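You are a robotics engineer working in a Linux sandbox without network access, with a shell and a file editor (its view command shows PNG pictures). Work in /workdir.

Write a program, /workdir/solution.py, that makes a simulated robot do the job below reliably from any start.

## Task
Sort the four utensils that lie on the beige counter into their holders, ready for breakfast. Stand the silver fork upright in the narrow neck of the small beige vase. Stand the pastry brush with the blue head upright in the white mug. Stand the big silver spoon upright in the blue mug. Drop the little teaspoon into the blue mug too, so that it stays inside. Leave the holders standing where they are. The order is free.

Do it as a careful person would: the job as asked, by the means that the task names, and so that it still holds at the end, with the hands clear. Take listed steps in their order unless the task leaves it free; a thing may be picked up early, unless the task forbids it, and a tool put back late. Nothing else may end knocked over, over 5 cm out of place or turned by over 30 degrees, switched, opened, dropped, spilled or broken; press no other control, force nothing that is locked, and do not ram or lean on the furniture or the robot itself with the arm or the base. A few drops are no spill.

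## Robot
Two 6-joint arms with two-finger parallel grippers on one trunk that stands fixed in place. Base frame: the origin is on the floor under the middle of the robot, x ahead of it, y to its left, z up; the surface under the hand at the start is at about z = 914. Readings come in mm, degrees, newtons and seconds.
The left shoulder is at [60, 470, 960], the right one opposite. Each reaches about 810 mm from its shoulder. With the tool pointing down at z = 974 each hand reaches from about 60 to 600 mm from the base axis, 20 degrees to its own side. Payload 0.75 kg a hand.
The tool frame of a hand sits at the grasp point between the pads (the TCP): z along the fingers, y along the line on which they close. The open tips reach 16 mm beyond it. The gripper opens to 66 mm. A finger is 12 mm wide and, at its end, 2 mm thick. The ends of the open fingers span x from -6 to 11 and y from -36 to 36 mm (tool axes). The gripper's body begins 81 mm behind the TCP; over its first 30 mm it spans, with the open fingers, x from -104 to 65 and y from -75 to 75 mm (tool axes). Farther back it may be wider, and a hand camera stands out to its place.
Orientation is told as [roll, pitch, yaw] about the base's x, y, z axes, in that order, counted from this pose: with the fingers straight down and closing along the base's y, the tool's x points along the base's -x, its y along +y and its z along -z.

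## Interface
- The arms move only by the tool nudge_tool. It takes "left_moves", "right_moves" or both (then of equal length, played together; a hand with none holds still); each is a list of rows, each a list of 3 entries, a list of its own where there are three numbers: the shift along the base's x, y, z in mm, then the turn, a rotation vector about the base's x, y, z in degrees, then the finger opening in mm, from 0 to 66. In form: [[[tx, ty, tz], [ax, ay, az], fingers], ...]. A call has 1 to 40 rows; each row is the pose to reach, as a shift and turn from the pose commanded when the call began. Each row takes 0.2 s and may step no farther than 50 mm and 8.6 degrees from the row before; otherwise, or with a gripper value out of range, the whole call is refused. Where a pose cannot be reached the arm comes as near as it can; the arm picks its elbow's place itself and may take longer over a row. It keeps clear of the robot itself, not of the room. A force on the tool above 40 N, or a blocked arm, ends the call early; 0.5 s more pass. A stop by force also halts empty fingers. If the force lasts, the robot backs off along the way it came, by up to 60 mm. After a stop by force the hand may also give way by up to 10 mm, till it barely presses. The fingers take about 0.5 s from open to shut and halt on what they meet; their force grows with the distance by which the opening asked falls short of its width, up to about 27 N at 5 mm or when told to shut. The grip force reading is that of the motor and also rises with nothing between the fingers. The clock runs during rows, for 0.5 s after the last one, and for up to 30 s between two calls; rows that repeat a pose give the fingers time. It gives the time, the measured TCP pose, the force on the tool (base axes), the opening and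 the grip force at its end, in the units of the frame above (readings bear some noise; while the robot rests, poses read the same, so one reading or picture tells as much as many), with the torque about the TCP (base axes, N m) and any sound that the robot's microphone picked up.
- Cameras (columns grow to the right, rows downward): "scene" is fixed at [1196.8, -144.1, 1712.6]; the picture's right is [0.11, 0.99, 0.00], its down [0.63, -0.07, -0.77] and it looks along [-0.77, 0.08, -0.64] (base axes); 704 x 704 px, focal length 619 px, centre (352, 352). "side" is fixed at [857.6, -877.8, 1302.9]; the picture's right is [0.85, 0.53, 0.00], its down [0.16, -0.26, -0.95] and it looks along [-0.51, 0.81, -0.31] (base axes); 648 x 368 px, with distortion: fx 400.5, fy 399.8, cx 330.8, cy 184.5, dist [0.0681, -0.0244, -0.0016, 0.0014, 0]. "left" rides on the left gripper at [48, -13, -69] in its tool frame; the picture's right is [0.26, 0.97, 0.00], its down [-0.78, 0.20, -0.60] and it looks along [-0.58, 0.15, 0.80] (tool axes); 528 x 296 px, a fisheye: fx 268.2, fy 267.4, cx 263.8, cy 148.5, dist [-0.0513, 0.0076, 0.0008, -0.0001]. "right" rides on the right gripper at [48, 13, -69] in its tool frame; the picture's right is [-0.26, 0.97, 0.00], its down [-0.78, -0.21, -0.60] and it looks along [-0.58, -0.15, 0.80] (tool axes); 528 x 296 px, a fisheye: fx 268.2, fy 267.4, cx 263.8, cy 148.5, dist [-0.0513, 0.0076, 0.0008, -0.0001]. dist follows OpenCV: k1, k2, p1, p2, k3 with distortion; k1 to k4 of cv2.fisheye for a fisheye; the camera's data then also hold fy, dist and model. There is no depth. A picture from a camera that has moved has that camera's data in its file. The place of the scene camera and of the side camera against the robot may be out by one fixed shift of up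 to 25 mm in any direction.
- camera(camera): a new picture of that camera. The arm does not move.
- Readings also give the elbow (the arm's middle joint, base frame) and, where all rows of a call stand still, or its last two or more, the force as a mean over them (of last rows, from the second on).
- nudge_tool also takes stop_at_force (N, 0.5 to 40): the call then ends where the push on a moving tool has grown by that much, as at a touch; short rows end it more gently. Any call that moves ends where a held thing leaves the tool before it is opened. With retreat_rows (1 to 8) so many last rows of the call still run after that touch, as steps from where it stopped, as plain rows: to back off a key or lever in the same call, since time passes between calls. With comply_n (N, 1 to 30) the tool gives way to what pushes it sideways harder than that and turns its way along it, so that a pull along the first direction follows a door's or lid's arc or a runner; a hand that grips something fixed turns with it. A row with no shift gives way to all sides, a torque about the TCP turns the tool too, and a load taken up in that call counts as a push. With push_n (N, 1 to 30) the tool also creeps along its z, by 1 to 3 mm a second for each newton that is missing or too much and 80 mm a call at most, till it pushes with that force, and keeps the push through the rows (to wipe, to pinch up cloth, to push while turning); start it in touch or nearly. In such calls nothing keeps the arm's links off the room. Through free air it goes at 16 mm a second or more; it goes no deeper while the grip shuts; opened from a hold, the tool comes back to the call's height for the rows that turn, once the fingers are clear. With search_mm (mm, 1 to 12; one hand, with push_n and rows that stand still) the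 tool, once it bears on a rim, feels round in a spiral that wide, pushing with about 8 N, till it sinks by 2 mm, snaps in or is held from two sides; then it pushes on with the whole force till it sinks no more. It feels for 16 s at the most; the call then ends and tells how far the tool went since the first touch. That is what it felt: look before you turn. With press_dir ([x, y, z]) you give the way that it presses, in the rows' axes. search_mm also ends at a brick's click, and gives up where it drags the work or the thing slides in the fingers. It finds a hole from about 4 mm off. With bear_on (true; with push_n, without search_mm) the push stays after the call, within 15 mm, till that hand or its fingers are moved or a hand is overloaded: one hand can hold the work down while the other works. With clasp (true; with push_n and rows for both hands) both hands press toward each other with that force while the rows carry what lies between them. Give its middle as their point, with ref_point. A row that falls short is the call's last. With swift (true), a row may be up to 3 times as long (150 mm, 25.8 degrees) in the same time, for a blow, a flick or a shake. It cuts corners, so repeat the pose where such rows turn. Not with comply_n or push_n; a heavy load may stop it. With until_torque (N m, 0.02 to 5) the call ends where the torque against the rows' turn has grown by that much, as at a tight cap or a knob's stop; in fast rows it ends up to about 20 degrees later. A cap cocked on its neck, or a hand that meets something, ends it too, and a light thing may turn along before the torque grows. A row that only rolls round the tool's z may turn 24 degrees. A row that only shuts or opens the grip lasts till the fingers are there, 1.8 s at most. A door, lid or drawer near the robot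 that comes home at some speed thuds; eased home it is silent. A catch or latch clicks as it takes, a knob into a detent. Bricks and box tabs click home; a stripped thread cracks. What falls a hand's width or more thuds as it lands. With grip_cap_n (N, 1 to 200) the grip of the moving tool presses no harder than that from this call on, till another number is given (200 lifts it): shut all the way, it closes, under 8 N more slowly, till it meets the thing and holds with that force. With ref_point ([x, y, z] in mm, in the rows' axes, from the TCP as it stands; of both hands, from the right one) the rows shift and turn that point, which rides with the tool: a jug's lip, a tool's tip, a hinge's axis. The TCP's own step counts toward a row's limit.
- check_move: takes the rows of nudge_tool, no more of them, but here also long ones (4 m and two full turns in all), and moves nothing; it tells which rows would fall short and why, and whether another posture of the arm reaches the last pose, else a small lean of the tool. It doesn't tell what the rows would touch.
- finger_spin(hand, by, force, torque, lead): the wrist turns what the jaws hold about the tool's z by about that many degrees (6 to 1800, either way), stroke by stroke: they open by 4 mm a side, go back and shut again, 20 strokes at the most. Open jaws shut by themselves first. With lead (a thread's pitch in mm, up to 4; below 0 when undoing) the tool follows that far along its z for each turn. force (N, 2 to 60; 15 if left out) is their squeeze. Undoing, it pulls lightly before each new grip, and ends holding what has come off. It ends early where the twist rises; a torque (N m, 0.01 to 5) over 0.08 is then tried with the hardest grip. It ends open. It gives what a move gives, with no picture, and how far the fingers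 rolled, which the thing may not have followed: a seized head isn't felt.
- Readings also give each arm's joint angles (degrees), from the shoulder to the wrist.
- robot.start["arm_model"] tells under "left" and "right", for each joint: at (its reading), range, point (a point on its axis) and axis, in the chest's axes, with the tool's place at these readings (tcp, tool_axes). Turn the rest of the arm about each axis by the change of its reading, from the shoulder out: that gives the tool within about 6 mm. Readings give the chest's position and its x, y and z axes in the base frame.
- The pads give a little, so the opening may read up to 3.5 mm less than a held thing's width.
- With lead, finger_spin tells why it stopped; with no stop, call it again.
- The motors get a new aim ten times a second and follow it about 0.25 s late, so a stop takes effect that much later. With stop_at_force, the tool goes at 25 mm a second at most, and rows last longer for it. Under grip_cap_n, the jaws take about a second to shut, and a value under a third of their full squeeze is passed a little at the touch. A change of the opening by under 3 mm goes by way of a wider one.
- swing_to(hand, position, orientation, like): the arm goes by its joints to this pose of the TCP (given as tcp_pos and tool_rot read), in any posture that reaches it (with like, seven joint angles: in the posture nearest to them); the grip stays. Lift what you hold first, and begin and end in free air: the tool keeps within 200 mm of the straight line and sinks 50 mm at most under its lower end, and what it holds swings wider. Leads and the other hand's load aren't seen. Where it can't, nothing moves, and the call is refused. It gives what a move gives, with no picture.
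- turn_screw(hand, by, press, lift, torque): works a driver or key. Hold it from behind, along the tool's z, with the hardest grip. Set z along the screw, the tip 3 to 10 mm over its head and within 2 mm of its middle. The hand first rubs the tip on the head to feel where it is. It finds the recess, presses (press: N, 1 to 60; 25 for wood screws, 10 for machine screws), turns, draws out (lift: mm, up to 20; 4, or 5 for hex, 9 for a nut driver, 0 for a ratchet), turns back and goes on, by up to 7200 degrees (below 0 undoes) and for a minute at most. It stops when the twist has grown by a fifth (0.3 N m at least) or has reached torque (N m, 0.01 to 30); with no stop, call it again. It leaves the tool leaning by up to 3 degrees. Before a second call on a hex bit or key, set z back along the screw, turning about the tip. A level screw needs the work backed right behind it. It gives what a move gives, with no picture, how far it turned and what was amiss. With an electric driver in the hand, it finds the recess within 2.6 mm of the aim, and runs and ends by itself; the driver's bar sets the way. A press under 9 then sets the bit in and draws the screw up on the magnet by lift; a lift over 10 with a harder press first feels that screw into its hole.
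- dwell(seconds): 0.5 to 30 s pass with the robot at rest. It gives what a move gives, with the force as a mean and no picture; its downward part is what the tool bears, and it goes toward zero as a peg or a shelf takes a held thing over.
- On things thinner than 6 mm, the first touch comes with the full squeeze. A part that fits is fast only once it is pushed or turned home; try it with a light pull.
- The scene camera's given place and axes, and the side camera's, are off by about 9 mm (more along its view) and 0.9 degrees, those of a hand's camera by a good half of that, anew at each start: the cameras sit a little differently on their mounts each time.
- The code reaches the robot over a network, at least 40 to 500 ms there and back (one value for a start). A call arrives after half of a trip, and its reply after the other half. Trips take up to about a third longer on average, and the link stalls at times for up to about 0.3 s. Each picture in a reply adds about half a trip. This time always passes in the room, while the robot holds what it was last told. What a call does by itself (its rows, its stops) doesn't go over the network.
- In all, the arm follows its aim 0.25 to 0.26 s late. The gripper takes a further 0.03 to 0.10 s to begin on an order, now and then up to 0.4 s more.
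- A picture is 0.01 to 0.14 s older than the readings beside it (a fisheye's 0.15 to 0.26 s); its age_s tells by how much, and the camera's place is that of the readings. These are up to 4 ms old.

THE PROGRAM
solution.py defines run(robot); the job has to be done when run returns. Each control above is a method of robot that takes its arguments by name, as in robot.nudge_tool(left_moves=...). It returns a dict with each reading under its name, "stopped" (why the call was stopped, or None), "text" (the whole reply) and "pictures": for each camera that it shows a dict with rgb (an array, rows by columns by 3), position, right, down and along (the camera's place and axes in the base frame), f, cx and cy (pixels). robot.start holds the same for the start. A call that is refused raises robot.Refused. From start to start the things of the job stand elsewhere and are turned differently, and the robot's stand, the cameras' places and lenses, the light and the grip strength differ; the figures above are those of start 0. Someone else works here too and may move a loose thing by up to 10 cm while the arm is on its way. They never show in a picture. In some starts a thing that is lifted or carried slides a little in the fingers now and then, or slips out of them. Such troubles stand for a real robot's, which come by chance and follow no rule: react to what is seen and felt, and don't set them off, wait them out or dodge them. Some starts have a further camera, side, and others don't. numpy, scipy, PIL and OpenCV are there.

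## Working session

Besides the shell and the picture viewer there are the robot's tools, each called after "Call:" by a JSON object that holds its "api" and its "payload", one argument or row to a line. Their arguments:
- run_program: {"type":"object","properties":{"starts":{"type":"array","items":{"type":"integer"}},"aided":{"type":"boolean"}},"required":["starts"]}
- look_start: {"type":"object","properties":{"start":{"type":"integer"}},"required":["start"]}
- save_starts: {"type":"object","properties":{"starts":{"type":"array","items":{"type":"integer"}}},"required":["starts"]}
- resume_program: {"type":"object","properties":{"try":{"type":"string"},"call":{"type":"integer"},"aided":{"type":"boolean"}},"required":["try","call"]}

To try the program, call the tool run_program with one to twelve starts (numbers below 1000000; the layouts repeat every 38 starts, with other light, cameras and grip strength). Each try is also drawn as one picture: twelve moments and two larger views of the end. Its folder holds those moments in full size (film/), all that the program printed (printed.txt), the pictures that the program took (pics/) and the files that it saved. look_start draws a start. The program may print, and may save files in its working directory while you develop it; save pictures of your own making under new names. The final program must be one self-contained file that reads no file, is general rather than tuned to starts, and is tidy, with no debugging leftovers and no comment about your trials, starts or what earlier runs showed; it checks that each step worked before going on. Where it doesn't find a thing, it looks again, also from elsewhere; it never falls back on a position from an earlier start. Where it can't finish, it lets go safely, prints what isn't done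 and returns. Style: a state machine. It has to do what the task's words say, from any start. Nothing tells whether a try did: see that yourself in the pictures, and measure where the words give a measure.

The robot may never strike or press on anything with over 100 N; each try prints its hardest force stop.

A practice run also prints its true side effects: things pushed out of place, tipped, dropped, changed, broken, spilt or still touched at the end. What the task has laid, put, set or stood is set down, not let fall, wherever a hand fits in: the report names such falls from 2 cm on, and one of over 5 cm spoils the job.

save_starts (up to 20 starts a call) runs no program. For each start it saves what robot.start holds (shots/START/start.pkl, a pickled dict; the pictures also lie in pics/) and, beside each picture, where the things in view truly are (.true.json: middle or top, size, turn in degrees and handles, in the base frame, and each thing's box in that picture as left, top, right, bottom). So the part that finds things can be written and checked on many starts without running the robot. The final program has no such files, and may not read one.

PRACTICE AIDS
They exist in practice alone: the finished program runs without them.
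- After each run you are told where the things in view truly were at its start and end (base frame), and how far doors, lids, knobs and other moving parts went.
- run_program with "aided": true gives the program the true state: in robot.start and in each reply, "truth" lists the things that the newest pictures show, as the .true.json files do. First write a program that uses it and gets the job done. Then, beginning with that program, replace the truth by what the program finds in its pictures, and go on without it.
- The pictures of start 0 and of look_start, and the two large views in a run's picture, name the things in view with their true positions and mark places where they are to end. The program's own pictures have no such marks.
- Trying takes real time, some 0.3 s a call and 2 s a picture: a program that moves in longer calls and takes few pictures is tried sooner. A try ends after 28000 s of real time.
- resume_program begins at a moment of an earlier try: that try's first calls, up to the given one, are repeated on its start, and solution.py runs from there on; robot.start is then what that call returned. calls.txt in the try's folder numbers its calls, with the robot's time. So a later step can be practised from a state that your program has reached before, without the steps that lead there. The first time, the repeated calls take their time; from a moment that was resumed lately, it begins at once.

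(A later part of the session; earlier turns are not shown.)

```bash
cd /workdir; cat src/f_body.py; cat dev/debug.py
```

```text
# -------------------------------------------------------------------- motion

# Each joint sags by its load and sticks by its friction: (per metre of lever, fixed), in degrees.
SAG = np.array([[0.0, 1.2, 0.0, 4.0, 2.5, 0.0], [0.0, 0.0, 0.35, 0.0, 0.0, 0.0]])
FRICTION = np.array([[0.0, 0.5, 0.0, 1.8, 0.0, 0.0], [0.15, 0.47, 0.4, 0.1, 0.2, 0.17]])
MOST_TRIM = 1.3  # degrees
MOST_SHORT = 25.0  # mm
SHOULDER_STIFFNESS = 1.9e5  # N mm per radian


def lag(hand, q, sense):
    """How far the soft joints rest from their command, after a move in the given sense."""
    elbow, wrist, forearm = arm_joints(hand, q)
    hand_lever = 110 * forward(hand, q).R[..., 2]
    weight = np.cross(hand_lever, -UP)
    levers = np.zeros(q.shape)
    levers[..., 1] = ((elbow + 2 * wrist + hand_lever - 3 * SHOULDER[hand]) * heading(q[..., 0])).sum(-1)
    levers[..., 3] = (weight * forearm[..., 0]).sum(-1)
    levers[..., 4] = (weight * (forearm @ about(0, q[..., 3]))[..., 1]).sum(-1)
    levers /= 1000
    return SAG[0] * levers + SAG[1] - sense * (FRICTION[0] * abs(levers) + FRICTION[1])


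def shoulder_lever(hand, pose):
    """How far out the tool is, and the change of joint angles by which the shoulder alone raises it a millimetre."""
    lever = norm((pose.p - SHOULDER[hand])[:2])
    return lever, np.array([0.0, -np.degrees(1 / lever), 0.0, 0.0, 0.0, 0.0])


def row_sizes(poses, step, angle):
    """The steps between poses, in units of the longest that is allowed."""
    turned = norm(turn_vector(poses.R[1:] @ np.swapaxes(poses.R[:-1], -1, -2)))
    return np.maximum(norm(np.diff(poses.p, axis=0)) / step, turned / angle)


class Arm:
    """One arm's command, and what is known of how its joints follow it."""

    def __init__(self, hand, reading):
        self.hand, self.opening, self.full_squeeze = hand, WIDE, np.inf
        self.reset(reading)

    def reset(self, reading):
        self.q = inverse(self.hand, read_pose(reading, self.hand))
        self.sense, self.trim, self.glides = np.zeros(6), np.zeros(6), 0
        self.command = forward(self.hand, self.q - lag(self.hand, self.q, 0.0))

    def rows(self, aims, step):
        """Commands that take the joints through the aims, slowly at the ends of each leg."""
        here, rows = self.q, [inverse(self.hand, self.command)]
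        for aim in aims:
            need = max(20 * row_sizes(forward(self.hand, np.linspace(here, aim, 21)), step, 7.0).max(),
                       abs(aim - here).max() / 9)
            count = int(need) + (3 if need > 1 else 1)
            speed = np.minimum(np.minimum(np.arange(count), np.arange(count)[::-1]) + 1, 3)
            q = here + (np.cumsum(speed) / speed.sum())[:, None] * (aim - here)
            self.sense = np.where(abs(aim - here) > 0.15, np.sign(aim - here), self.sense)
            rows.extend(q - lag(self.hand, q, self.sense) - self.trim)
            here = aim
        counts = row_sizes(forward(self.hand, np.array(rows)), 42.0, 7.8).astype(int) + 1
        return np.concatenate([np.linspace(a, b, count + 1)[1:] for a, b, count in zip(rows, rows[1:], counts)])

    def surprise(self):
        return self.q - inverse(self.hand, self.command) - lag(self.hand, self.q, self.sense)

    def learn_trim(self):
        self.trim = np.where(self.sense != 0, np.clip(self.surprise(), -MOST_TRIM, MOST_TRIM), self.trim)

    def learn_command(self):
        """The command is known only by reckoning; a long move in free air shows where it really is."""
        self.glides += 1
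        gain = max(0.8 / self.glides, 0.15)
        self.command = forward(self.hand, inverse(self.hand, self.command) + gain * self.surprise())
        self.learn_trim()


class Body:
    """The robot's arms and cameras, with all poses corrected by the calibration."""

    def __init__(self, robot):
        self.robot, self.reading = robot, robot.start
        self.calibration = Calibration(robot.start)
        self.arms = {hand: Arm(hand, robot.start) for hand in HANDS}

    def joints(self, hand):
        return self.arms[hand].q + self.calibration.offsets(hand)

    def tool(self, hand):
        return forward(hand, self.joints(hand))

    def width(self, hand):
        return self.reading[f"{hand}_grip_width"]

    def squeeze(self, hand):
        return self.reading[f"{hand}_grip_force"]

    def holds(self, hand):
        """A thing that lies flat between the pads shows only in the grip's force."""
        arm = self.arms[hand]
        return arm.opening == 0 and (self.width(hand) > 0.8 or self.squeeze(hand) > 0.86 * arm.full_squeeze)

    def balls(self, hand):
        return robot_balls(hand, self.joints(hand), hand_balls(self.width(hand)))

    def gap_to_other(self, hand, pose):
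        """How far this arm would be from the other one, with its tool at the pose."""
        own, other = robot_balls(hand, inverse(hand, pose), hand_balls(AJAR)), self.balls(OTHER[hand])
        return (cdist(own[:, :3], other[:, :3]) - own[:, 3:] - other[:, 3]).min()

    def view(self, camera, picture):
        view = View(camera, picture)
        view.robot = np.concatenate([self.balls(hand) for hand in HANDS if hand != camera])
        if camera in HANDS:
            view.joints = inverse(camera, view.stated @ self.calibration.mount[camera].inverse())
        view.pose = self.calibration.camera_pose(view)
        return view

    def look(self, *cameras):
        return [self.view(camera, self.robot.camera(camera=camera)["pictures"][camera]) for camera in cameras]

    def learn(self, views):
        """Improve the calibration by these views, and bring their poses up to date."""
        for view in views:
            if view.name in HANDS:
                self.calibration.learn(view)
        for view in views:
            view.pose = self.calibration.camera_pose(view)

    def play(self, rows):
        """Send each arm through its rows of commanded joint angles, and let it come to rest."""
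        arms = [self.arms[hand] for hand in rows]
        count, done = max(map(len, rows.values())) + 2, 0
        poses = {hand: forward(hand, q[np.minimum(np.arange(count), len(q) - 1)]) for hand, q in rows.items()}
        while done < count:
            turns = {arm.hand: turn_vector(poses[arm.hand].R[done:done + 40] @ arm.command.R.T) for arm in arms}
            length = min(int(np.argmax(np.r_[norm(turned) > 165, True])) for turned in turns.values())
            moves = {f"{arm.hand}_moves": [[(p - arm.command.p).tolist(), turned.tolist(), arm.opening] for p, turned
                                           in zip(poses[arm.hand].p[done:], turns[arm.hand][:length])] for arm in arms}
            try:
                self.reading = self.robot.nudge_tool(**moves)
            except self.robot.Refused as refusal:
                raise Halted(f"refused: {refusal}")
            done += length
            for hand, arm in self.arms.items():
                arm.q = inverse(hand, read_pose(self.reading, hand))
                arm.command = poses[hand][done - 1] if hand in rows else arm.command
            if self.reading["stopped"]:
                for arm in arms:
                    arm.reset(self.reading)
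                    if "left the tool" in str(self.reading["stopped"]):
                        arm.full_squeeze = np.inf
                raise Halted(self.reading["stopped"])

    def check_arrival(self, hand, pose):
        """An arm that is far from where it was sent may be pressing on something: let up, and end the move."""
        if norm(self.tool(hand).p - pose.p) > MOST_SHORT:
            self.relax(hand)
            self.arms[hand].reset(self.reading)
            raise Halted("the arm fell short")

    def glide(self, ways):
        """Move through free air, each hand by way of its list of joint angles."""
        far = [hand for hand, way in ways.items() if abs(way[-1] - self.joints(hand)).max() > 20]
        for hand in far:
            self.arms[hand].trim = np.zeros(6)
        self.play({hand: self.arms[hand].rows(way - self.calibration.offsets(hand), 34.0)
                   for hand, way in ways.items()})
        for hand, way in ways.items():
            self.check_arrival(hand, forward(hand, way[-1]))
        for hand in far:
            self.arms[hand].learn_command()

    def nudge(self, hand, pose):
        """A short, slow move that may end in touch with something."""
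        q = inverse(hand, pose)
        if (np.maximum(LOWEST - q, q - HIGHEST) > 9).any() or norm(forward(hand, q).p - pose.p) > 1:
            raise Halted("a pose is out of reach")
        if abs(q - self.joints(hand)).max() > 42:
            raise Halted("a short move would swing the arm")
        self.play({hand: self.arms[hand].rows([q - self.calibration.offsets(hand)], 12.0)})

    def reach(self, hand, pose, tolerance, tries):
        """A short move in free air, repeated till the tool is within the tolerance."""
        for _ in range(tries):
            if self.tool(hand).distance(pose) < tolerance:
                break
            self.nudge(hand, pose)
            self.check_arrival(hand, pose)
            self.arms[hand].learn_trim()

    def touch_down(self, hand, pose, press=0.0):
        """Come down on a pose by the shoulder alone, while friction keeps the other joints on aim; press in newtons."""
        arm, (lever, per_mm) = self.arms[hand], shoulder_lever(hand, pose)
        self.reach(hand, forward(hand, inverse(hand, pose) + 14 * per_mm), 2.5, 3)
        for height in (5.0, -2.0 - press * lever ** 2 / SHOULDER_STIFFNESS):
            arm.sense = np.zeros(6)
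            self.play({hand: arm.rows([arm.q + (pose.p[2] + height - self.tool(hand).p[2]) * per_mm], 12.0)})
            if height > 0:
                arm.learn_trim()

    def lift(self, hand, height):
        """Raise the tool by the shoulder alone, which works in any posture."""
        arm = self.arms[hand]
        self.play({hand: arm.rows([arm.q + height * shoulder_lever(hand, self.tool(hand))[1]], 12.0)})

    def relax(self, hand):
        """Stop pressing on anything."""
        arm = self.arms[hand]
        arm.sense = np.zeros(6)
        self.play({hand: arm.rows([arm.q], 12.0)})

    def grip(self, hand, opening):
        arm = self.arms[hand]
        arm.opening = opening
        self.play({hand: np.tile(inverse(hand, arm.command), (2, 1))})
        if self.width(hand) > 0.8:
            arm.full_squeeze = np.inf if opening else self.squeeze(hand)


# ===== practice only =====
import sys, pickle, time, traceback, os
np.set_printoptions(suppress=True, linewidth=200, precision=1)
LOG = []
_out = open('debug.txt', 'w') if 'DRY' not in globals() else sys.stdout; _print = print
def print(*a):
    _print(*a, file=_out); _out.flush()
    if _out is not sys.stdout and (str(a[0]).startswith(('Not done', 'Interrupted', 'END', 'Traceback'))): _print(*a)
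def _things(T):
    o = {}; mugs = sorted([t for t in T if t['name'] == 'mug'], key=lambda t: t['centre'][1])
    for t in T:
        if 'size' in t: o[{'small vase': 'vase', 'pastry brush': 'brush'}.get(t['name'], t['name'])] = t
    return o
class Proxy:
    def __init__(s, r):
        s.r = r; s.start = r.start; s.Refused = r.Refused; LOG.append(('start', {}, r.start)); s.n = 0; s.truth = r.start.get('truth')
    def __getattr__(s, name):
        def call(**k):
            r = getattr(s.r, name)(**k); s.n += 1
            q = {a: b for a, b in r.items() if a != 'pictures'}
            q['pictures'] = {c: {**p, 'rgb': cv2.imencode('.png', np.ascontiguousarray(p['rgb']))[1]} for c, p in r.get('pictures', {}).items()}
            LOG.append((name, k, q))
            if r.get('truth'): s.truth = r['truth']
            if r.get('stopped'): print('   [%d] STOPPED' % s.n, r['stopped'])
            return r
        return call
def _wrap(cls, name, after=None, before=None):
    f = getattr(cls, name) if not isinstance(cls, dict) else cls[name]
    def g(*a, **k):
        if before: before(*a, **k)
        r = f(*a, **k)
        if after: after(r, *a, **k)
        return r
    g.__name__ = name
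    if isinstance(cls, dict): cls[name] = g
    else: setattr(cls, name, g)
T0 = time.time(); JOB = [None]
def _n(): return JOB[0].body.robot.n
def _pp(P): return (P.p.copy(), P.R.copy())
def _enter(state):
    def before(job):
        JOB[0] = job
        print('[%d] t=%.0f real=%.0f cpu=%.0f %s %s %s %s' % (_n(), job.body.reading['time'], time.time() - T0, time.process_time(), state.upper(), job.name, job.hand, job.option if state in ('approach', 'grasp') else job.stances.get(job.name)))
        LOG.append(('state', dict(state=state, name=job.name, hand=job.hand, option=job.option, held=job.held and _pp(job.held), errors=job.body.calibration.errors.copy(),
                                  holders=dict(job.table.holders), handles=dict(job.table.handles), edge=job.table.edge, lying={n: _pp(p) for n, p in job.table.lying.items()},
                                  standing={n: _pp(p) for n, p in job.table.standing.items()}), {}))
    return before
for _s in ('survey choose inspect search approach grasp route hand_over set_down carry watch aim lower release verify retake recover report review give_up').split():
    if hasattr(Job, _s): _wrap(Job, _s, before=_enter(_s))
def _truth(name, pose):
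    T = JOB[0].body.robot.truth
    t = _things(T).get(name) if T else None
    if not t: return ''
    c = pose.apply(UTENSILS[name].edge[0]); c = pose.point((UTENSILS[name].edge[0].min(0) + UTENSILS[name].edge[0].max(0)) / 2)
    d = unit(np.array(t['centre']) - t['handles'][0])
    return ' | vs truth dc %s z %s/%s tilt %s yaw %s (%.0f,%.0f)' % (c - t['centre'], np.array([f(pose.apply(UTENSILS[name].edge[0])[:, 2]) for f in (min, max)]), t['foot_top_z'], t['tilt'], t['yaw'], np.degrees(np.arcsin(pose.R[2, 0])), bearing(pose.R[:, 0]))
def _held(r, name, views, tool, held, place, solids):
    sh = UTENSILS[name]
    print('   [%d] held q=%.2f seen=%.1f foot moved %s tcp-in-utensil %s w=%.1f%s' % (_n(), r.quality, r.seen, r.pose.p - held.p, r.pose.inverse().p, JOB[0].body.width(JOB[0].hand), _truth(name, tool @ r.pose)))
    LOG.append(('held', dict(name=name, tool=_pp(tool), held=_pp(held), found=_pp(r.pose), quality=r.quality, n=len(views), hand=JOB[0].hand), {}))
_wrap(globals(), 'fit_held', _held)
def _stand(r, name, views, place, solids, stance):
    line = unit(r.pose.R @ (UTENSILS[name].spine(UTENSILS[name].neck) - UTENSILS[name].spine(0.0)))
    print('   [%d] standing %s %s q=%.2f seen=%.1f lean %.0f az %.0f%s' % (_n(), name, stance[:3], r.quality, r.seen, np.degrees(np.arccos(line[2])), bearing(line), _truth(name, r.pose)))
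    LOG.append(('standing', dict(name=name, found=_pp(r.pose), quality=r.quality, n=len(views), place=place, stance=stance), {}))
_wrap(globals(), 'fit_standing', _stand)
_wrap(globals(), 'find_lying', lambda r, *a: [print('   [%d] found %s q=%.2f seen=%.1f at %s up %.0f%s' % (_n(), n, s.quality, s.seen, place_of(n, s.pose), s.pose.R[2, 2], _truth(n, s.pose))) for n, s in r.items()])
_wrap(globals(), 'find_holder', lambda r, n, *a: print('   [%d] found %s q=%.2f seen=%.1f at %s' % (_n(), n, r.quality, r.seen, r.pose.p[:2])))
_wrap(globals(), 'plan_pick', lambda r, n, l, t, d=True, retries=0: d and print('   plan', n, r))
_wrap(Job, 'track_holders', lambda r, job, v: print('   [%d] holders' % _n(), {n[:5]: p[:2].round().tolist() for n, p in job.table.holders.items()}, 'unseen', set(job.table.holders) - r[0] or '', 'MOVED %s %s' % (r[1], job.table.handles) if r[1] else ''))
_wrap(Job, 'holders_in_place', lambda r, job, v: r or print('   [%d] NOT IN PLACE, lost' % _n(), job.table.lost))
_wrap(Job, 'look_at_holders', lambda r, job, h, n: print('   [%d] LOOKED FOR' % _n(), n))
_wrap(Body, 'learn', lambda r, b, v: print('   calib ties', len(b.calibration.ties), b.calibration.errors if len(v) > 4 else ''))
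def _reach(r, b, hand, pose, *a):
    t = b.tool(hand); print('   [%d] reach %s %s err %s %.1f F %s w %.1f' % (_n(), hand[0], pose.p, t.p - pose.p, norm(turn_vector(t.R @ pose.R.T)), b.reading[hand + '_contact_force'], b.width(hand)))
_wrap(Body, 'reach', _reach)
_wrap(Body, 'touch_down', _reach)
_wrap(Body, 'nudge', lambda r, b, h, p: sys._getframe(2).f_code.co_name != 'reach' and _reach(r, b, h, p))
def _glide(r, b, ways):
    for h, w in ways.items(): print('   [%d] glide %s vias %d to %s err %s' % (_n(), h[0], len(w) - 1, np.round(w[-1]), b.tool(h).p - forward(h, np.array(w[-1])).p))
_wrap(Body, 'glide', _glide)
_wrap(Body, 'play', lambda r, b, aims, *m: LOG.append(('played', {h: (inverse(h, b.arms[h].command), b.arms[h].q.copy()) for h in aims}, {})))
_wrap(Body, 'grip', lambda r, b, h, *o: print('   [%d] grip %s %.0f -> %.1f/%.1f F %s z %.1f' % (_n(), h[0], o[-1], b.width(h), b.squeeze(h), b.reading[h + '_contact_force'], b.tool(h).p[2])))
_wrap(Job, 'see_lying', lambda r, job, v: print('   [%d] lying q=%.2f%s' % (_n(), r, _truth(job.name, job.table.lying[job.name]))))
_run = run
def run(robot):
    try:
        globals().get('variant', lambda r: 0)(robot)
        _run(Proxy(robot))
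    except Exception:
        print("Traceback " + traceback.format_exc()[-500:])
    finally:
        import resource; print('END real=%.0f cpu=%.0f mem=%.0f' % (time.time() - T0, time.process_time(), resource.getrusage(0).ru_maxrss / 1e3))
        pickle.dump(LOG, open('log.pkl', 'wb'))
```

```bash
cd /workdir; cat src/e_plan.py
```

```text
# ------------------------------------------------------------------ planning

LOWEST = np.array([-100.0, -60.0, 26.0, -166.0, 17.0, -166.0])
HIGHEST = np.array([100.0, 66.0, 150.0, 166.0, 118.0, 166.0])
HOME = np.array([0.0, -19.0, 91.0, 0.0, 108.0, 0.0])
TRUNK = (0.0, 0.0, 40.0, 2000.0)
WIDE, AJAR = 66.0, 46.0
PAD_CORNERS = choices((-6, 6), (-AJAR / 2 - 3, AJAR / 2 + 3), (0, 16)).T
RIM_CLEARANCE = 14.0
LEEWAY = 5.0  # a plan is kept while it oversteps its margins by less than this
MOST_SHIFT = 100.0  # how far someone may have moved a thing that is out of sight
NEVER = 1e6
AZIMUTHS = np.arange(0.0, 360.0, 10.0)
CHANCES = np.random.default_rng(0)


class Halted(Exception):
    """A move could not be made, or ended early."""


@dataclass
class Table:
    """What is known of the things on the counter."""
    edge: float = 0.0
    holders: dict = field(default_factory=dict)
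    handles: dict = field(default_factory=dict)
    lying: dict = field(default_factory=dict)
    standing: dict = field(default_factory=dict)
    hindrance: dict = field(default_factory=dict)
    lost: set = field(default_factory=set)

    def solids(self, *but):
        """Convex pieces that make up the holders and what stands in them."""
        solids = [place + np.r_[HOLDERS[name].body, HOLDERS[name].rim[0]]
                  for name, place in self.holders.items() if name not in but]
        for name, pose in self.standing.items():
            skin = UTENSILS[name].skin
            solids += [pose.apply(skin[abs(skin[:, 0] - middle) < 32])
                       for middle in np.arange(80, UTENSILS[name].length + 15, 45) if name not in but]
        return solids

    def has_room(self, name, place):
        """Whether a holder could stand there, beside the others."""
        return all(norm(place - self.holders[other]) > HOLDERS[name].radius + HOLDERS[other].radius - 8
                   for other in self.holders if other != name)

    def obstacles(self, but=None, robot=()):
        posts = [TRUNK] + [(*place[:2], radius + MOST_SHIFT * (name in self.lost), COUNTER + top)
                           for name, place in self.holders.items() for radius, top in HOLDERS[name].posts]
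        balls = [placed(Pose(self.holders[name], about(2, yaw)), HANDLE) for name, yaw in self.handles.items()]
        balls += [placed(pose, UTENSILS[name].balls)
                  for name, pose in [*self.lying.items(), *self.standing.items()] if name != but]
        return Obstacles(np.array(posts), np.concatenate(balls + list(robot) + [[[0.0, 0.0, 0.0, 0.0]]]))


@dataclass
class Obstacles:
    """Upright posts (x, y, radius, top) and balls (x, y, z, radius)."""
    posts: np.ndarray
    balls: np.ndarray

    def gap(self, balls):
        """The least distance from a set of balls (or a stack of sets) to an obstacle."""
        flat, gaps = balls.reshape(-1, 4), []
        for some in np.array_split(flat, 1 + len(flat) // 5000):
            aside = cdist(some[:, :2], self.posts[:, :2]) - self.posts[:, 2]
            over = some[:, 2:3] - self.posts[:, 3]
            to_posts = np.hypot(np.maximum(aside, 0), np.maximum(over, 0)) + np.minimum(np.maximum(aside, over), 0)
            to_balls = cdist(some[:, :3], self.balls[:, :3]) - self.balls[:, 3]
            gaps.append(np.c_[to_posts, to_balls].min(1) - some[:, 3])
        return np.concatenate(gaps).reshape(balls.shape[:-1]).min(-1)


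def headroom(balls):
    return (balls[..., 2] - balls[..., 3]).min(-1) - COUNTER


def lack(amount, wanted, least):
    """A cost that is 0 down to the wanted amount, 1 at the least and forbidding below it."""
    return np.where(amount < least, NEVER, np.clip((wanted - amount) / (wanted - least), 0, None) ** 2)


def strain(q, leeway=0.0):
    """The cost of postures near the joints' limits, the full stretch or the wrist's singularity."""
    return lack(np.minimum(q - LOWEST, HIGHEST - q).min(-1), 16.0, -leeway)


def posture_cost(hand, pose, on_tool, obstacles, wanted=25.0, least=6.0, leeway=0.0):
    """Joint angles for a stack of tool poses, and what they cost in strain and closeness."""
    q = inverse(hand, pose)
    cost = strain(q, leeway)
    usable = cost < NEVER
    if usable.any():
        balls = np.concatenate([placed(pose[usable], on_tool), arm_balls(hand, q[usable])], -2)
        cost[usable] += 3 * lack(obstacles.gap(balls), wanted, least - leeway)
        cost[usable] += lack(headroom(balls[:, 2 * len(FINGER):]), 20.0, 5.0)
    return q, cost


def slanted(tilt, roll, facing):
    """A tool's axes in a utensil's: pointing at its face, tilted toward its foot, rolled about its length."""
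    return about(0, roll) @ about(1, tilt) @ about(2, facing) @ TOOL_DOWN


def pick_poses(name, lying, options):
    """Tool poses with the fingertips on the counter, shut on the utensil."""
    shape, (station, tilt, roll, facing) = UTENSILS[name], options
    R = about(2, bearing(lying.R[:, 0])) @ slanted(tilt, roll, facing)
    spine = lying.apply(shape.spine(station))
    x, y, z = np.moveaxis(R[..., 2, :], -1, 0)
    height = 16.3 * -z + np.maximum(6.2 * x, -10.3 * x) + (shape.half_width(station) + 2) * abs(y)
    return Pose(spine + R[..., 2] * ((COUNTER + height - spine[..., 2]) / z)[..., None], R)


def above(hand, pose, height):
    """The pose raised from the counter and, higher up, drawn a little toward the shoulder."""
    return pose.shifted(height * UP + 0.25 * max(0.0, height - 30) * unit((SHOULDER[hand] - pose.p) * [1, 1, 0]))


def stoop_costs(hand, poses, obstacles, leeway=0.0):
    """What it costs to bring the open fingers down to each of these poses at the counter."""
    return np.max([posture_cost(hand, above(hand, poses, height), hand_balls(AJAR), obstacles, 22.0, 4.0, leeway)[1]
                   for height in (0.0, 30.0, 80.0)], axis=0)


def pick_costs(hand, name, lying, options, obstacles, leeway=0.0):
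    poses, (station, tilt, roll, _) = pick_poses(name, lying, options), options
    raised_finger = 2 * UTENSILS[name].half_width(station) * sind(roll)
    slant = (roll / 12) ** 2 + (raised_finger / 3.5) ** 2 + (tilt / 50) ** 4
    return poses, stoop_costs(hand, poses, obstacles, leeway) + slant


def descending(name, place, stances, rise):
    """Poses of the utensil on its way into the holder, where it comes nearer to the wall as it goes down."""
    bore = HOLDERS[UTENSILS[name].holder].bore
    return leaning(name, place, stances, 1.5 + min(rise / (2.4 * bore), 1.0) * (3.5 + bore / 4), rise)


def stand_poses(name, place, held, stances, rise=0.0):
    """Tool poses that stand the utensil as it is held, and how much higher than asked the rim keeps the fingers."""
    holder, tool = HOLDERS[UTENSILS[name].holder], descending(name, place, stances, rise) @ held.inverse().spread()
    drop = np.maximum(COUNTER + holder.height + RIM_CLEARANCE - tool.apply(PAD_CORNERS)[..., 2].min(-1), 0)
    return tool.shifted(drop[..., None] * UP), drop


def hover_rise(name):
    holder = HOLDERS[UTENSILS[name].holder]
    return holder.height - holder.floor + 22.0


def withdrawn(pose, distance):
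    return pose.shifted(-distance * pose.R[..., 2])


def backed_off(pose, distance):
    return pose.shifted(distance * (0.2 * UP - unit(pose.R[..., 2] * [1, 1, 0.6])))


def all_stances(name, table):
    hindrance = table.hindrance.get(name, np.zeros(len(AZIMUTHS)))
    return np.array([(azimuth, lean, roll, cost + extra) for azimuth, extra in zip(AZIMUTHS, hindrance)
                     for lean, roll, cost in UTENSILS[name].stances]).T


def stand_costs(hand, name, table, held, stances, leeway=0.0):
    """What each stance costs, for one way of holding the utensil or for a stack of them."""
    place, obstacles, top = table.holders[UTENSILS[name].holder], table.obstacles(name), hover_rise(name)
    slender = Obstacles(np.array([TRUNK]), obstacles.balls)  # these may fit between the open fingers
    poses, drop = stand_poses(name, place, held, stances)
    flat = Pose(poses.p.reshape(-1, 3), poses.R.reshape(-1, 3, 3))
    descent = [flat.shifted(rise * UP) for rise in (0.0, top / 2, top)]
    stages = [(pose, hand_balls(0.0), slender) for pose in descent]
    stages += [(pose, hand_balls(AJAR), obstacles) for pose in (*descent, backed_off(flat, 50.0))]
    cost = np.max([posture_cost(hand, *stage, 22.0, 5.0, leeway)[1] for stage in stages], 0)
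    gap = slender.gap(np.concatenate([placed(descending(name, place, stances, rise), UTENSILS[name].balls)
                                      for rise in (0, 30, 60)], 1))
    crowding = np.interp(gap, [-16.0 - leeway, -13.0, -7.0, 0.0, 7.0, 14.0], [9.0, 9.0, 2.2, 1.0, 0.25, 0.0], NEVER)
    falling = lack(-drop, 0.0, (-40.0 if name == "teaspoon" else -13.0) - leeway)
    return cost.reshape(drop.shape) + stances[3] + crowding + falling


def least_stand_costs(hand, name, table, held):
    """What standing will cost with grips that are yet to be made, and may turn out a little differently."""
    return stand_costs(hand, name, table, held, all_stances(name, table), -LEEWAY / 2).min(-1)


def hindrance(name, follower, table):
    """For each azimuth of a utensil's lean: how much harder than usual it makes it to add another to the holder."""
    place, grips, costs = table.holders[UTENSILS[name].holder], neck_grips(follower, tilts=(0, 20, 40)), []
    for azimuth in AZIMUTHS:
        pose = leaning(name, place, np.array([azimuth, *UTENSILS[name].stances[0]]))
        then = replace(table, standing={**table.standing, name: pose})
        costs.append(min(least_stand_costs(hand, follower, then, grips).min() for hand in HANDS))
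    costs = np.clip(costs, 3.5, 18.0)
    return costs - costs.min()


def neck_grips(name, stations=(0,), tilts=(0, 10, 20, 30, 40), rolls=(0, 180)):
    """Ways to take a utensil in the air, this far beyond its neck, as poses of the utensil in the tool's axes."""
    shape, (station, tilt, roll, facing) = UTENSILS[name], choices(stations, tilts, rolls, (0, 180))
    return Pose(shape.spine(shape.neck + station), slanted(tilt, roll, facing)).inverse()


def passing_costs(giver, name, table, held):
    """What it costs the other hand to take the utensil by each of the neck grips, and to stand it."""
    grips, balls, palm = neck_grips(name), hand_balls(AJAR), 2 * len(FINGER)
    taking = placed(held.spread() @ grips.inverse(), balls)[..., None, :, :]
    gaps = norm(balls[:, None, :3] - taking[..., :3]) - balls[:, None, 3] - taking[..., 3]
    closeness = lack(gaps.min((-1, -2)), 35.0, 12.0) + lack(gaps[..., palm:, palm:].min((-1, -2)), 130.0, 50.0)
    return least_stand_costs(OTHER[giver], name, table, grips) + 2 * closeness


@dataclass
class Pick:
    cost: float
    hand: str
    option: np.ndarray


def plan_pick(name, lying, table, retries):
    """The best way to pick: so that the hand can stand the utensil, else hand it over, else lay it elsewhere.

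    On a retry, it is one of the nearly best ways.
    """
    neck, length, obstacles = UTENSILS[name].neck, UTENSILS[name].length, table.obstacles(name)
    tilts, rolls = (0, -10, 10, -20, 20, -30, 30, -40, 40), (0, -7, 7, -13, 13, -20, 20)
    routes = [((neck - 12, neck - 6, neck), tilts, rolls,
               lambda hand, held: least_stand_costs(hand, name, table, held)),
              ((neck - 58, neck - 50), tilts, rolls,
               lambda hand, held: 4 + passing_costs(hand, name, table, held).min(-1)),
              (np.linspace(15, length - 15, 10), (*tilts, -52, 52), (*rolls, -30, 30),
               lambda hand, held: 12.0 + 3 * retries)]
    best = Pick(NEVER, "", np.zeros(4))
    for *ranges, onward in routes:
        options = choices(*ranges, (0, 180))
        for hand in HANDS:
            poses, cost = pick_costs(hand, name, lying, options, obstacles)
            cost += abs(neck - options[0]) / 60 + CHANCES.uniform(0, 0.5 * retries, len(cost))
            few = np.argsort(cost)[:min(80, (cost < best.cost).sum())]
            if len(few):
                total = cost[few] + onward(hand, poses[few].inverse() @ lying)
                if total.min() < best.cost:
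                    best = Pick(total.min(), hand, options[:, few[total.argmin()]])
        if best.cost < 4:
            break
    return best


def repick_costs(name, lying, table):
    """For a stack of places of a lying utensil: the least that it costs to pick it there and stand it."""
    options = choices((UTENSILS[name].neck,), range(-30, 31, 10), (0,), (0, 180))
    held = pick_poses(name, lying[0], options).inverse() @ lying[0]
    return np.min([stoop_costs(hand, lying.spread() @ held.inverse(), table.obstacles(name), -LEEWAY)
                   + least_stand_costs(hand, name, table, held) for hand in HANDS], axis=(0, 2))


def plan_set_down(hand, name, held, table):
    """A tool pose that lays the utensil on a free spot, if possible one from which it can be stood; and how it lies."""
    shape, obstacles, count = UTENSILS[name], table.obstacles(name), 4000
    places = CHANCES.uniform([table.edge + 110, -550, -180], [720, 550, 180], (count, 3))
    level = frame(-np.cross(np.cross(held.R[:, 0], UP), held.R[:, 0]), held.R[:, 0]).T
    postures = np.concatenate([about(1, [-40, -20, 0, 0, 0, 20, 40]) @ level, TOOL_DOWN[None]])
    R = about(2, places[:, 2]) @ CHANCES.choice(postures, count)
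    places[:, 2] = bearing(R @ held.R[:, 0])
    lying = lying_at(shape, nearest_rest(shape, level @ held.R))(places)
    middle = held.point(shape.spine(shape.length / 2))
    tool = Pose(on_counter(places[:, :2]) - R @ middle, R)
    lowest = np.minimum(headroom(placed(tool, hand_balls(10.0))),
                        (tool @ held).apply(shape.skin)[..., 2].min(1) - COUNTER)
    tool = tool.shifted((1 - lowest[:, None]) * UP)
    cost = lack(obstacles.gap(placed(lying, shape.balls)), 70.0, 20.0) + (lowest / 15) ** 2
    cost += np.max([posture_cost(hand, above(hand, tool, height), hand_balls(AJAR), obstacles)[1]
                    for height in (0, 80)], 0)
    few = [k for k in np.argsort(cost)[:500] if cost[k] < min(cost.min() + 2.5, NEVER)]
    if not few:
        raise Halted("there is no free spot")
    best = few[np.argmin(2 * cost[few] + np.minimum(repick_costs(name, lying[few], table), 10.0))]
    return tool[best], lying[best]


def plan_handover(giver, name, held, table, now):
    """Where the giver presents the utensil, and how the other hand is to hold it."""
    taker, obstacles, count = OTHER[giver], table.obstacles(name), 60000
    grips, onward = neck_grips(name), passing_costs(giver, name, table, held)
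    if onward.min() >= NEVER:
        return None
    which = CHANCES.choice(np.flatnonzero(onward < NEVER), count)
    giving = Pose(CHANCES.uniform([table.edge + 90, -200, 1080], [620, 200, 1250], (count, 3)),
                  Rotation.random(count, random_state=CHANCES).as_matrix())
    taking = giving @ held @ grips[which].inverse()
    cost = onward[which] + strain(inverse(giver, giving)) + strain(inverse(taker, taking))
    cost += (giving.p[:, 2] - 1080) / 300 + lack(giving.p[:, 0] - table.edge, 200.0, 60.0)
    cost += abs(inverse(giver, giving) - now).sum(1) / 600
    few = np.argsort(cost)[:600]
    giving, taking, cost = giving[few], taking[few], cost[few]
    carried = np.concatenate([hand_balls(AJAR), placed(held, UTENSILS[name].balls)])
    for back in (0.0, 70.0):
        cost += posture_cost(giver, withdrawn(giving, back), carried, obstacles, 70.0, 35.0)[1]
        cost += posture_cost(taker, withdrawn(taking, back), hand_balls(AJAR), obstacles, 70.0, 35.0)[1]
    best = cost.argmin()
    return (giving[best], grips[which[few[best]]]) if cost[best] < NEVER else None


def drawn_out(tool, standing):
    """The tool's poses on the way that draws a slanting utensil out of its holder, clear of rim and wall."""
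    return [tool.shifted(distance * unit(standing.R[:, 0] + UP)) for distance in (60.0, 120.0)]


def following(tool, before, now):
    """The tool's pose, moved along with a utensil but not rolled with it."""
    return Pose((now @ before.inverse() @ tool).p, turn(np.degrees(np.cross(before.R[:, 0], now.R[:, 0]))) @ tool.R)


def plan_retake(name, table):
    """Which hand takes a utensil out of its holder, at what pose, and how it holds it once the pads have squared it."""
    standing, obstacles, tilts = table.standing[name], table.obstacles(name), (0, 10, 20, 30, 40, 48)
    grips, best, least = neck_grips(name, (4, 11), tilts), None, NEVER
    for hand in HANDS:
        onward = least_stand_costs(hand, name, table, grips)
        for twist in (0, -12, 12, -24, 24):
            poses = standing @ neck_grips(name, (4, 11), tilts, (twist, twist + 180)).inverse()
            stages = (poses, withdrawn(poses, 35.0), withdrawn(poses, 70.0), *drawn_out(poses, standing))
            cost = np.max([posture_cost(hand, stage, hand_balls(AJAR), obstacles, 22.0, 7.0)[1] for stage in stages], 0)
            cost += onward + (twist / 18) ** 2
            if cost.min() < least:
                best, least = (hand, poses[cost.argmin()], grips[cost.argmin()]), cost.min()
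    return best


def plan_look(hand, camera_on_tool, targets, obstacles, dislike):
    """Joint angles from which the hand's camera sees the targets; dislike(direction, distance) rates viewpoints."""
    count, middle = 3000, targets.mean(0)
    azimuth, elevation, distance, roll = CHANCES.uniform([-180, 12, 200, -25], [180, 85, 520, 25], (count, 4)).T
    outward = cosd(elevation)[:, None] * heading(azimuth) + sind(elevation)[:, None] * UP
    axes = frame(-outward, heading(azimuth + 90)) @ about(2, roll + 180 * (np.arange(count) % 2))
    camera = Pose(middle + distance[:, None] * outward, axes)
    tool = camera @ camera_on_tool.inverse()
    cost = dislike(outward, distance) + strain(inverse(hand, tool))
    few = np.argsort(cost)[:300]
    q, closeness = posture_cost(hand, tool[few], hand_balls(WIDE), obstacles, 80.0, 40.0)
    cost = cost[few] + closeness + lack(headroom(placed(tool[few], hand_balls(WIDE))), 90.0, 50.0)
    for target in targets:
        line = target + unit(camera.p[few] - target)[:, None] * np.linspace(50, distance[few], 20).T[..., None]
        cost += 1.5 * (obstacles.gap(np.concatenate([line, np.zeros_like(line[..., :1])], -1)) < 3)
    return q[cost.argmin()] if cost.min() < NEVER else None


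def plan_path(hand, start, goal, on_tool, obstacles, edge):
    """Joint angles to pass through on a clear way; None if there is none.

    It prefers the hand to be beyond x = edge, and higher than the holders, since those may be moved unseen.
    """
    ends = np.array([start, goal])
    tools = forward(hand, ends)
    inward = unit((SHOULDER[hand] - tools.p) * [1, 1, 0])
    nodes = [ends] + [inverse(hand, tools.shifted(up * UP + back * inward))
                      for up in (0, 50, 110, 180) for back in (0, 60, 150) if up or back]
    scatter = CHANCES.normal([0, -15, 0, 0, 0, 0], [12, 15, 20, 20, 20, 20], (40, 6))
    nodes = np.concatenate(nodes + [start + CHANCES.uniform(0, 1, (40, 1)) * (goal - start) + scatter])
    nodes = nodes[(strain(nodes) < NEVER) | (np.arange(len(nodes)) < 2)]

    def gaps_and_heights(q):
        balls = robot_balls(hand, q, on_tool)
        return np.minimum(obstacles.gap(balls), headroom(balls)), headroom(balls[:, :len(on_tool)])

    def trouble(a, b):
        q = np.linspace(a, b, 8 + int(abs(b - a) @ [0.5, 0.5, 0.4, 0.15, 0.2, 0.1]))
        places, (gaps, heights) = forward(hand, q).p, gaps_and_heights(q)
        allowed = (end_gaps - 2 + 0.3 * cdist(places, tools.p)).min(1)
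        if (gaps < np.minimum(allowed - 12, 10)).any():
            return NEVER
        wanted_heights = np.minimum((end_heights + 0.5 * cdist(places, tools.p)).min(1), MUG.height + 15)
        shortfalls = [25 * (np.minimum(allowed, 45) - gaps), 4 * (wanted_heights - heights), 2 * (edge - places[:, 0])]
        return np.maximum(shortfalls, 0).max(1).sum()

    (end_gaps, end_heights), tried = gaps_and_heights(ends), set()
    lengths = 25 + norm((nodes[:, None] - nodes) * [3, 3, 2, 1, 1, 0.7])
    while True:
        total, before = dijkstra(lengths, indices=0, return_predecessors=True)
        if total[1] >= NEVER:
            return None
        way = [1]
        while way[0]:
            way.insert(0, before[way[0]])
        untried = [leg for leg in zip(way, way[1:]) if leg not in tried]
        if not untried:
            return nodes[way[1:]]
        for a, b in untried:
            lengths[a, b] = lengths[b, a] = lengths[a, b] + trouble(nodes[a], nodes[b])
            tried |= {(a, b), (b, a)}
```

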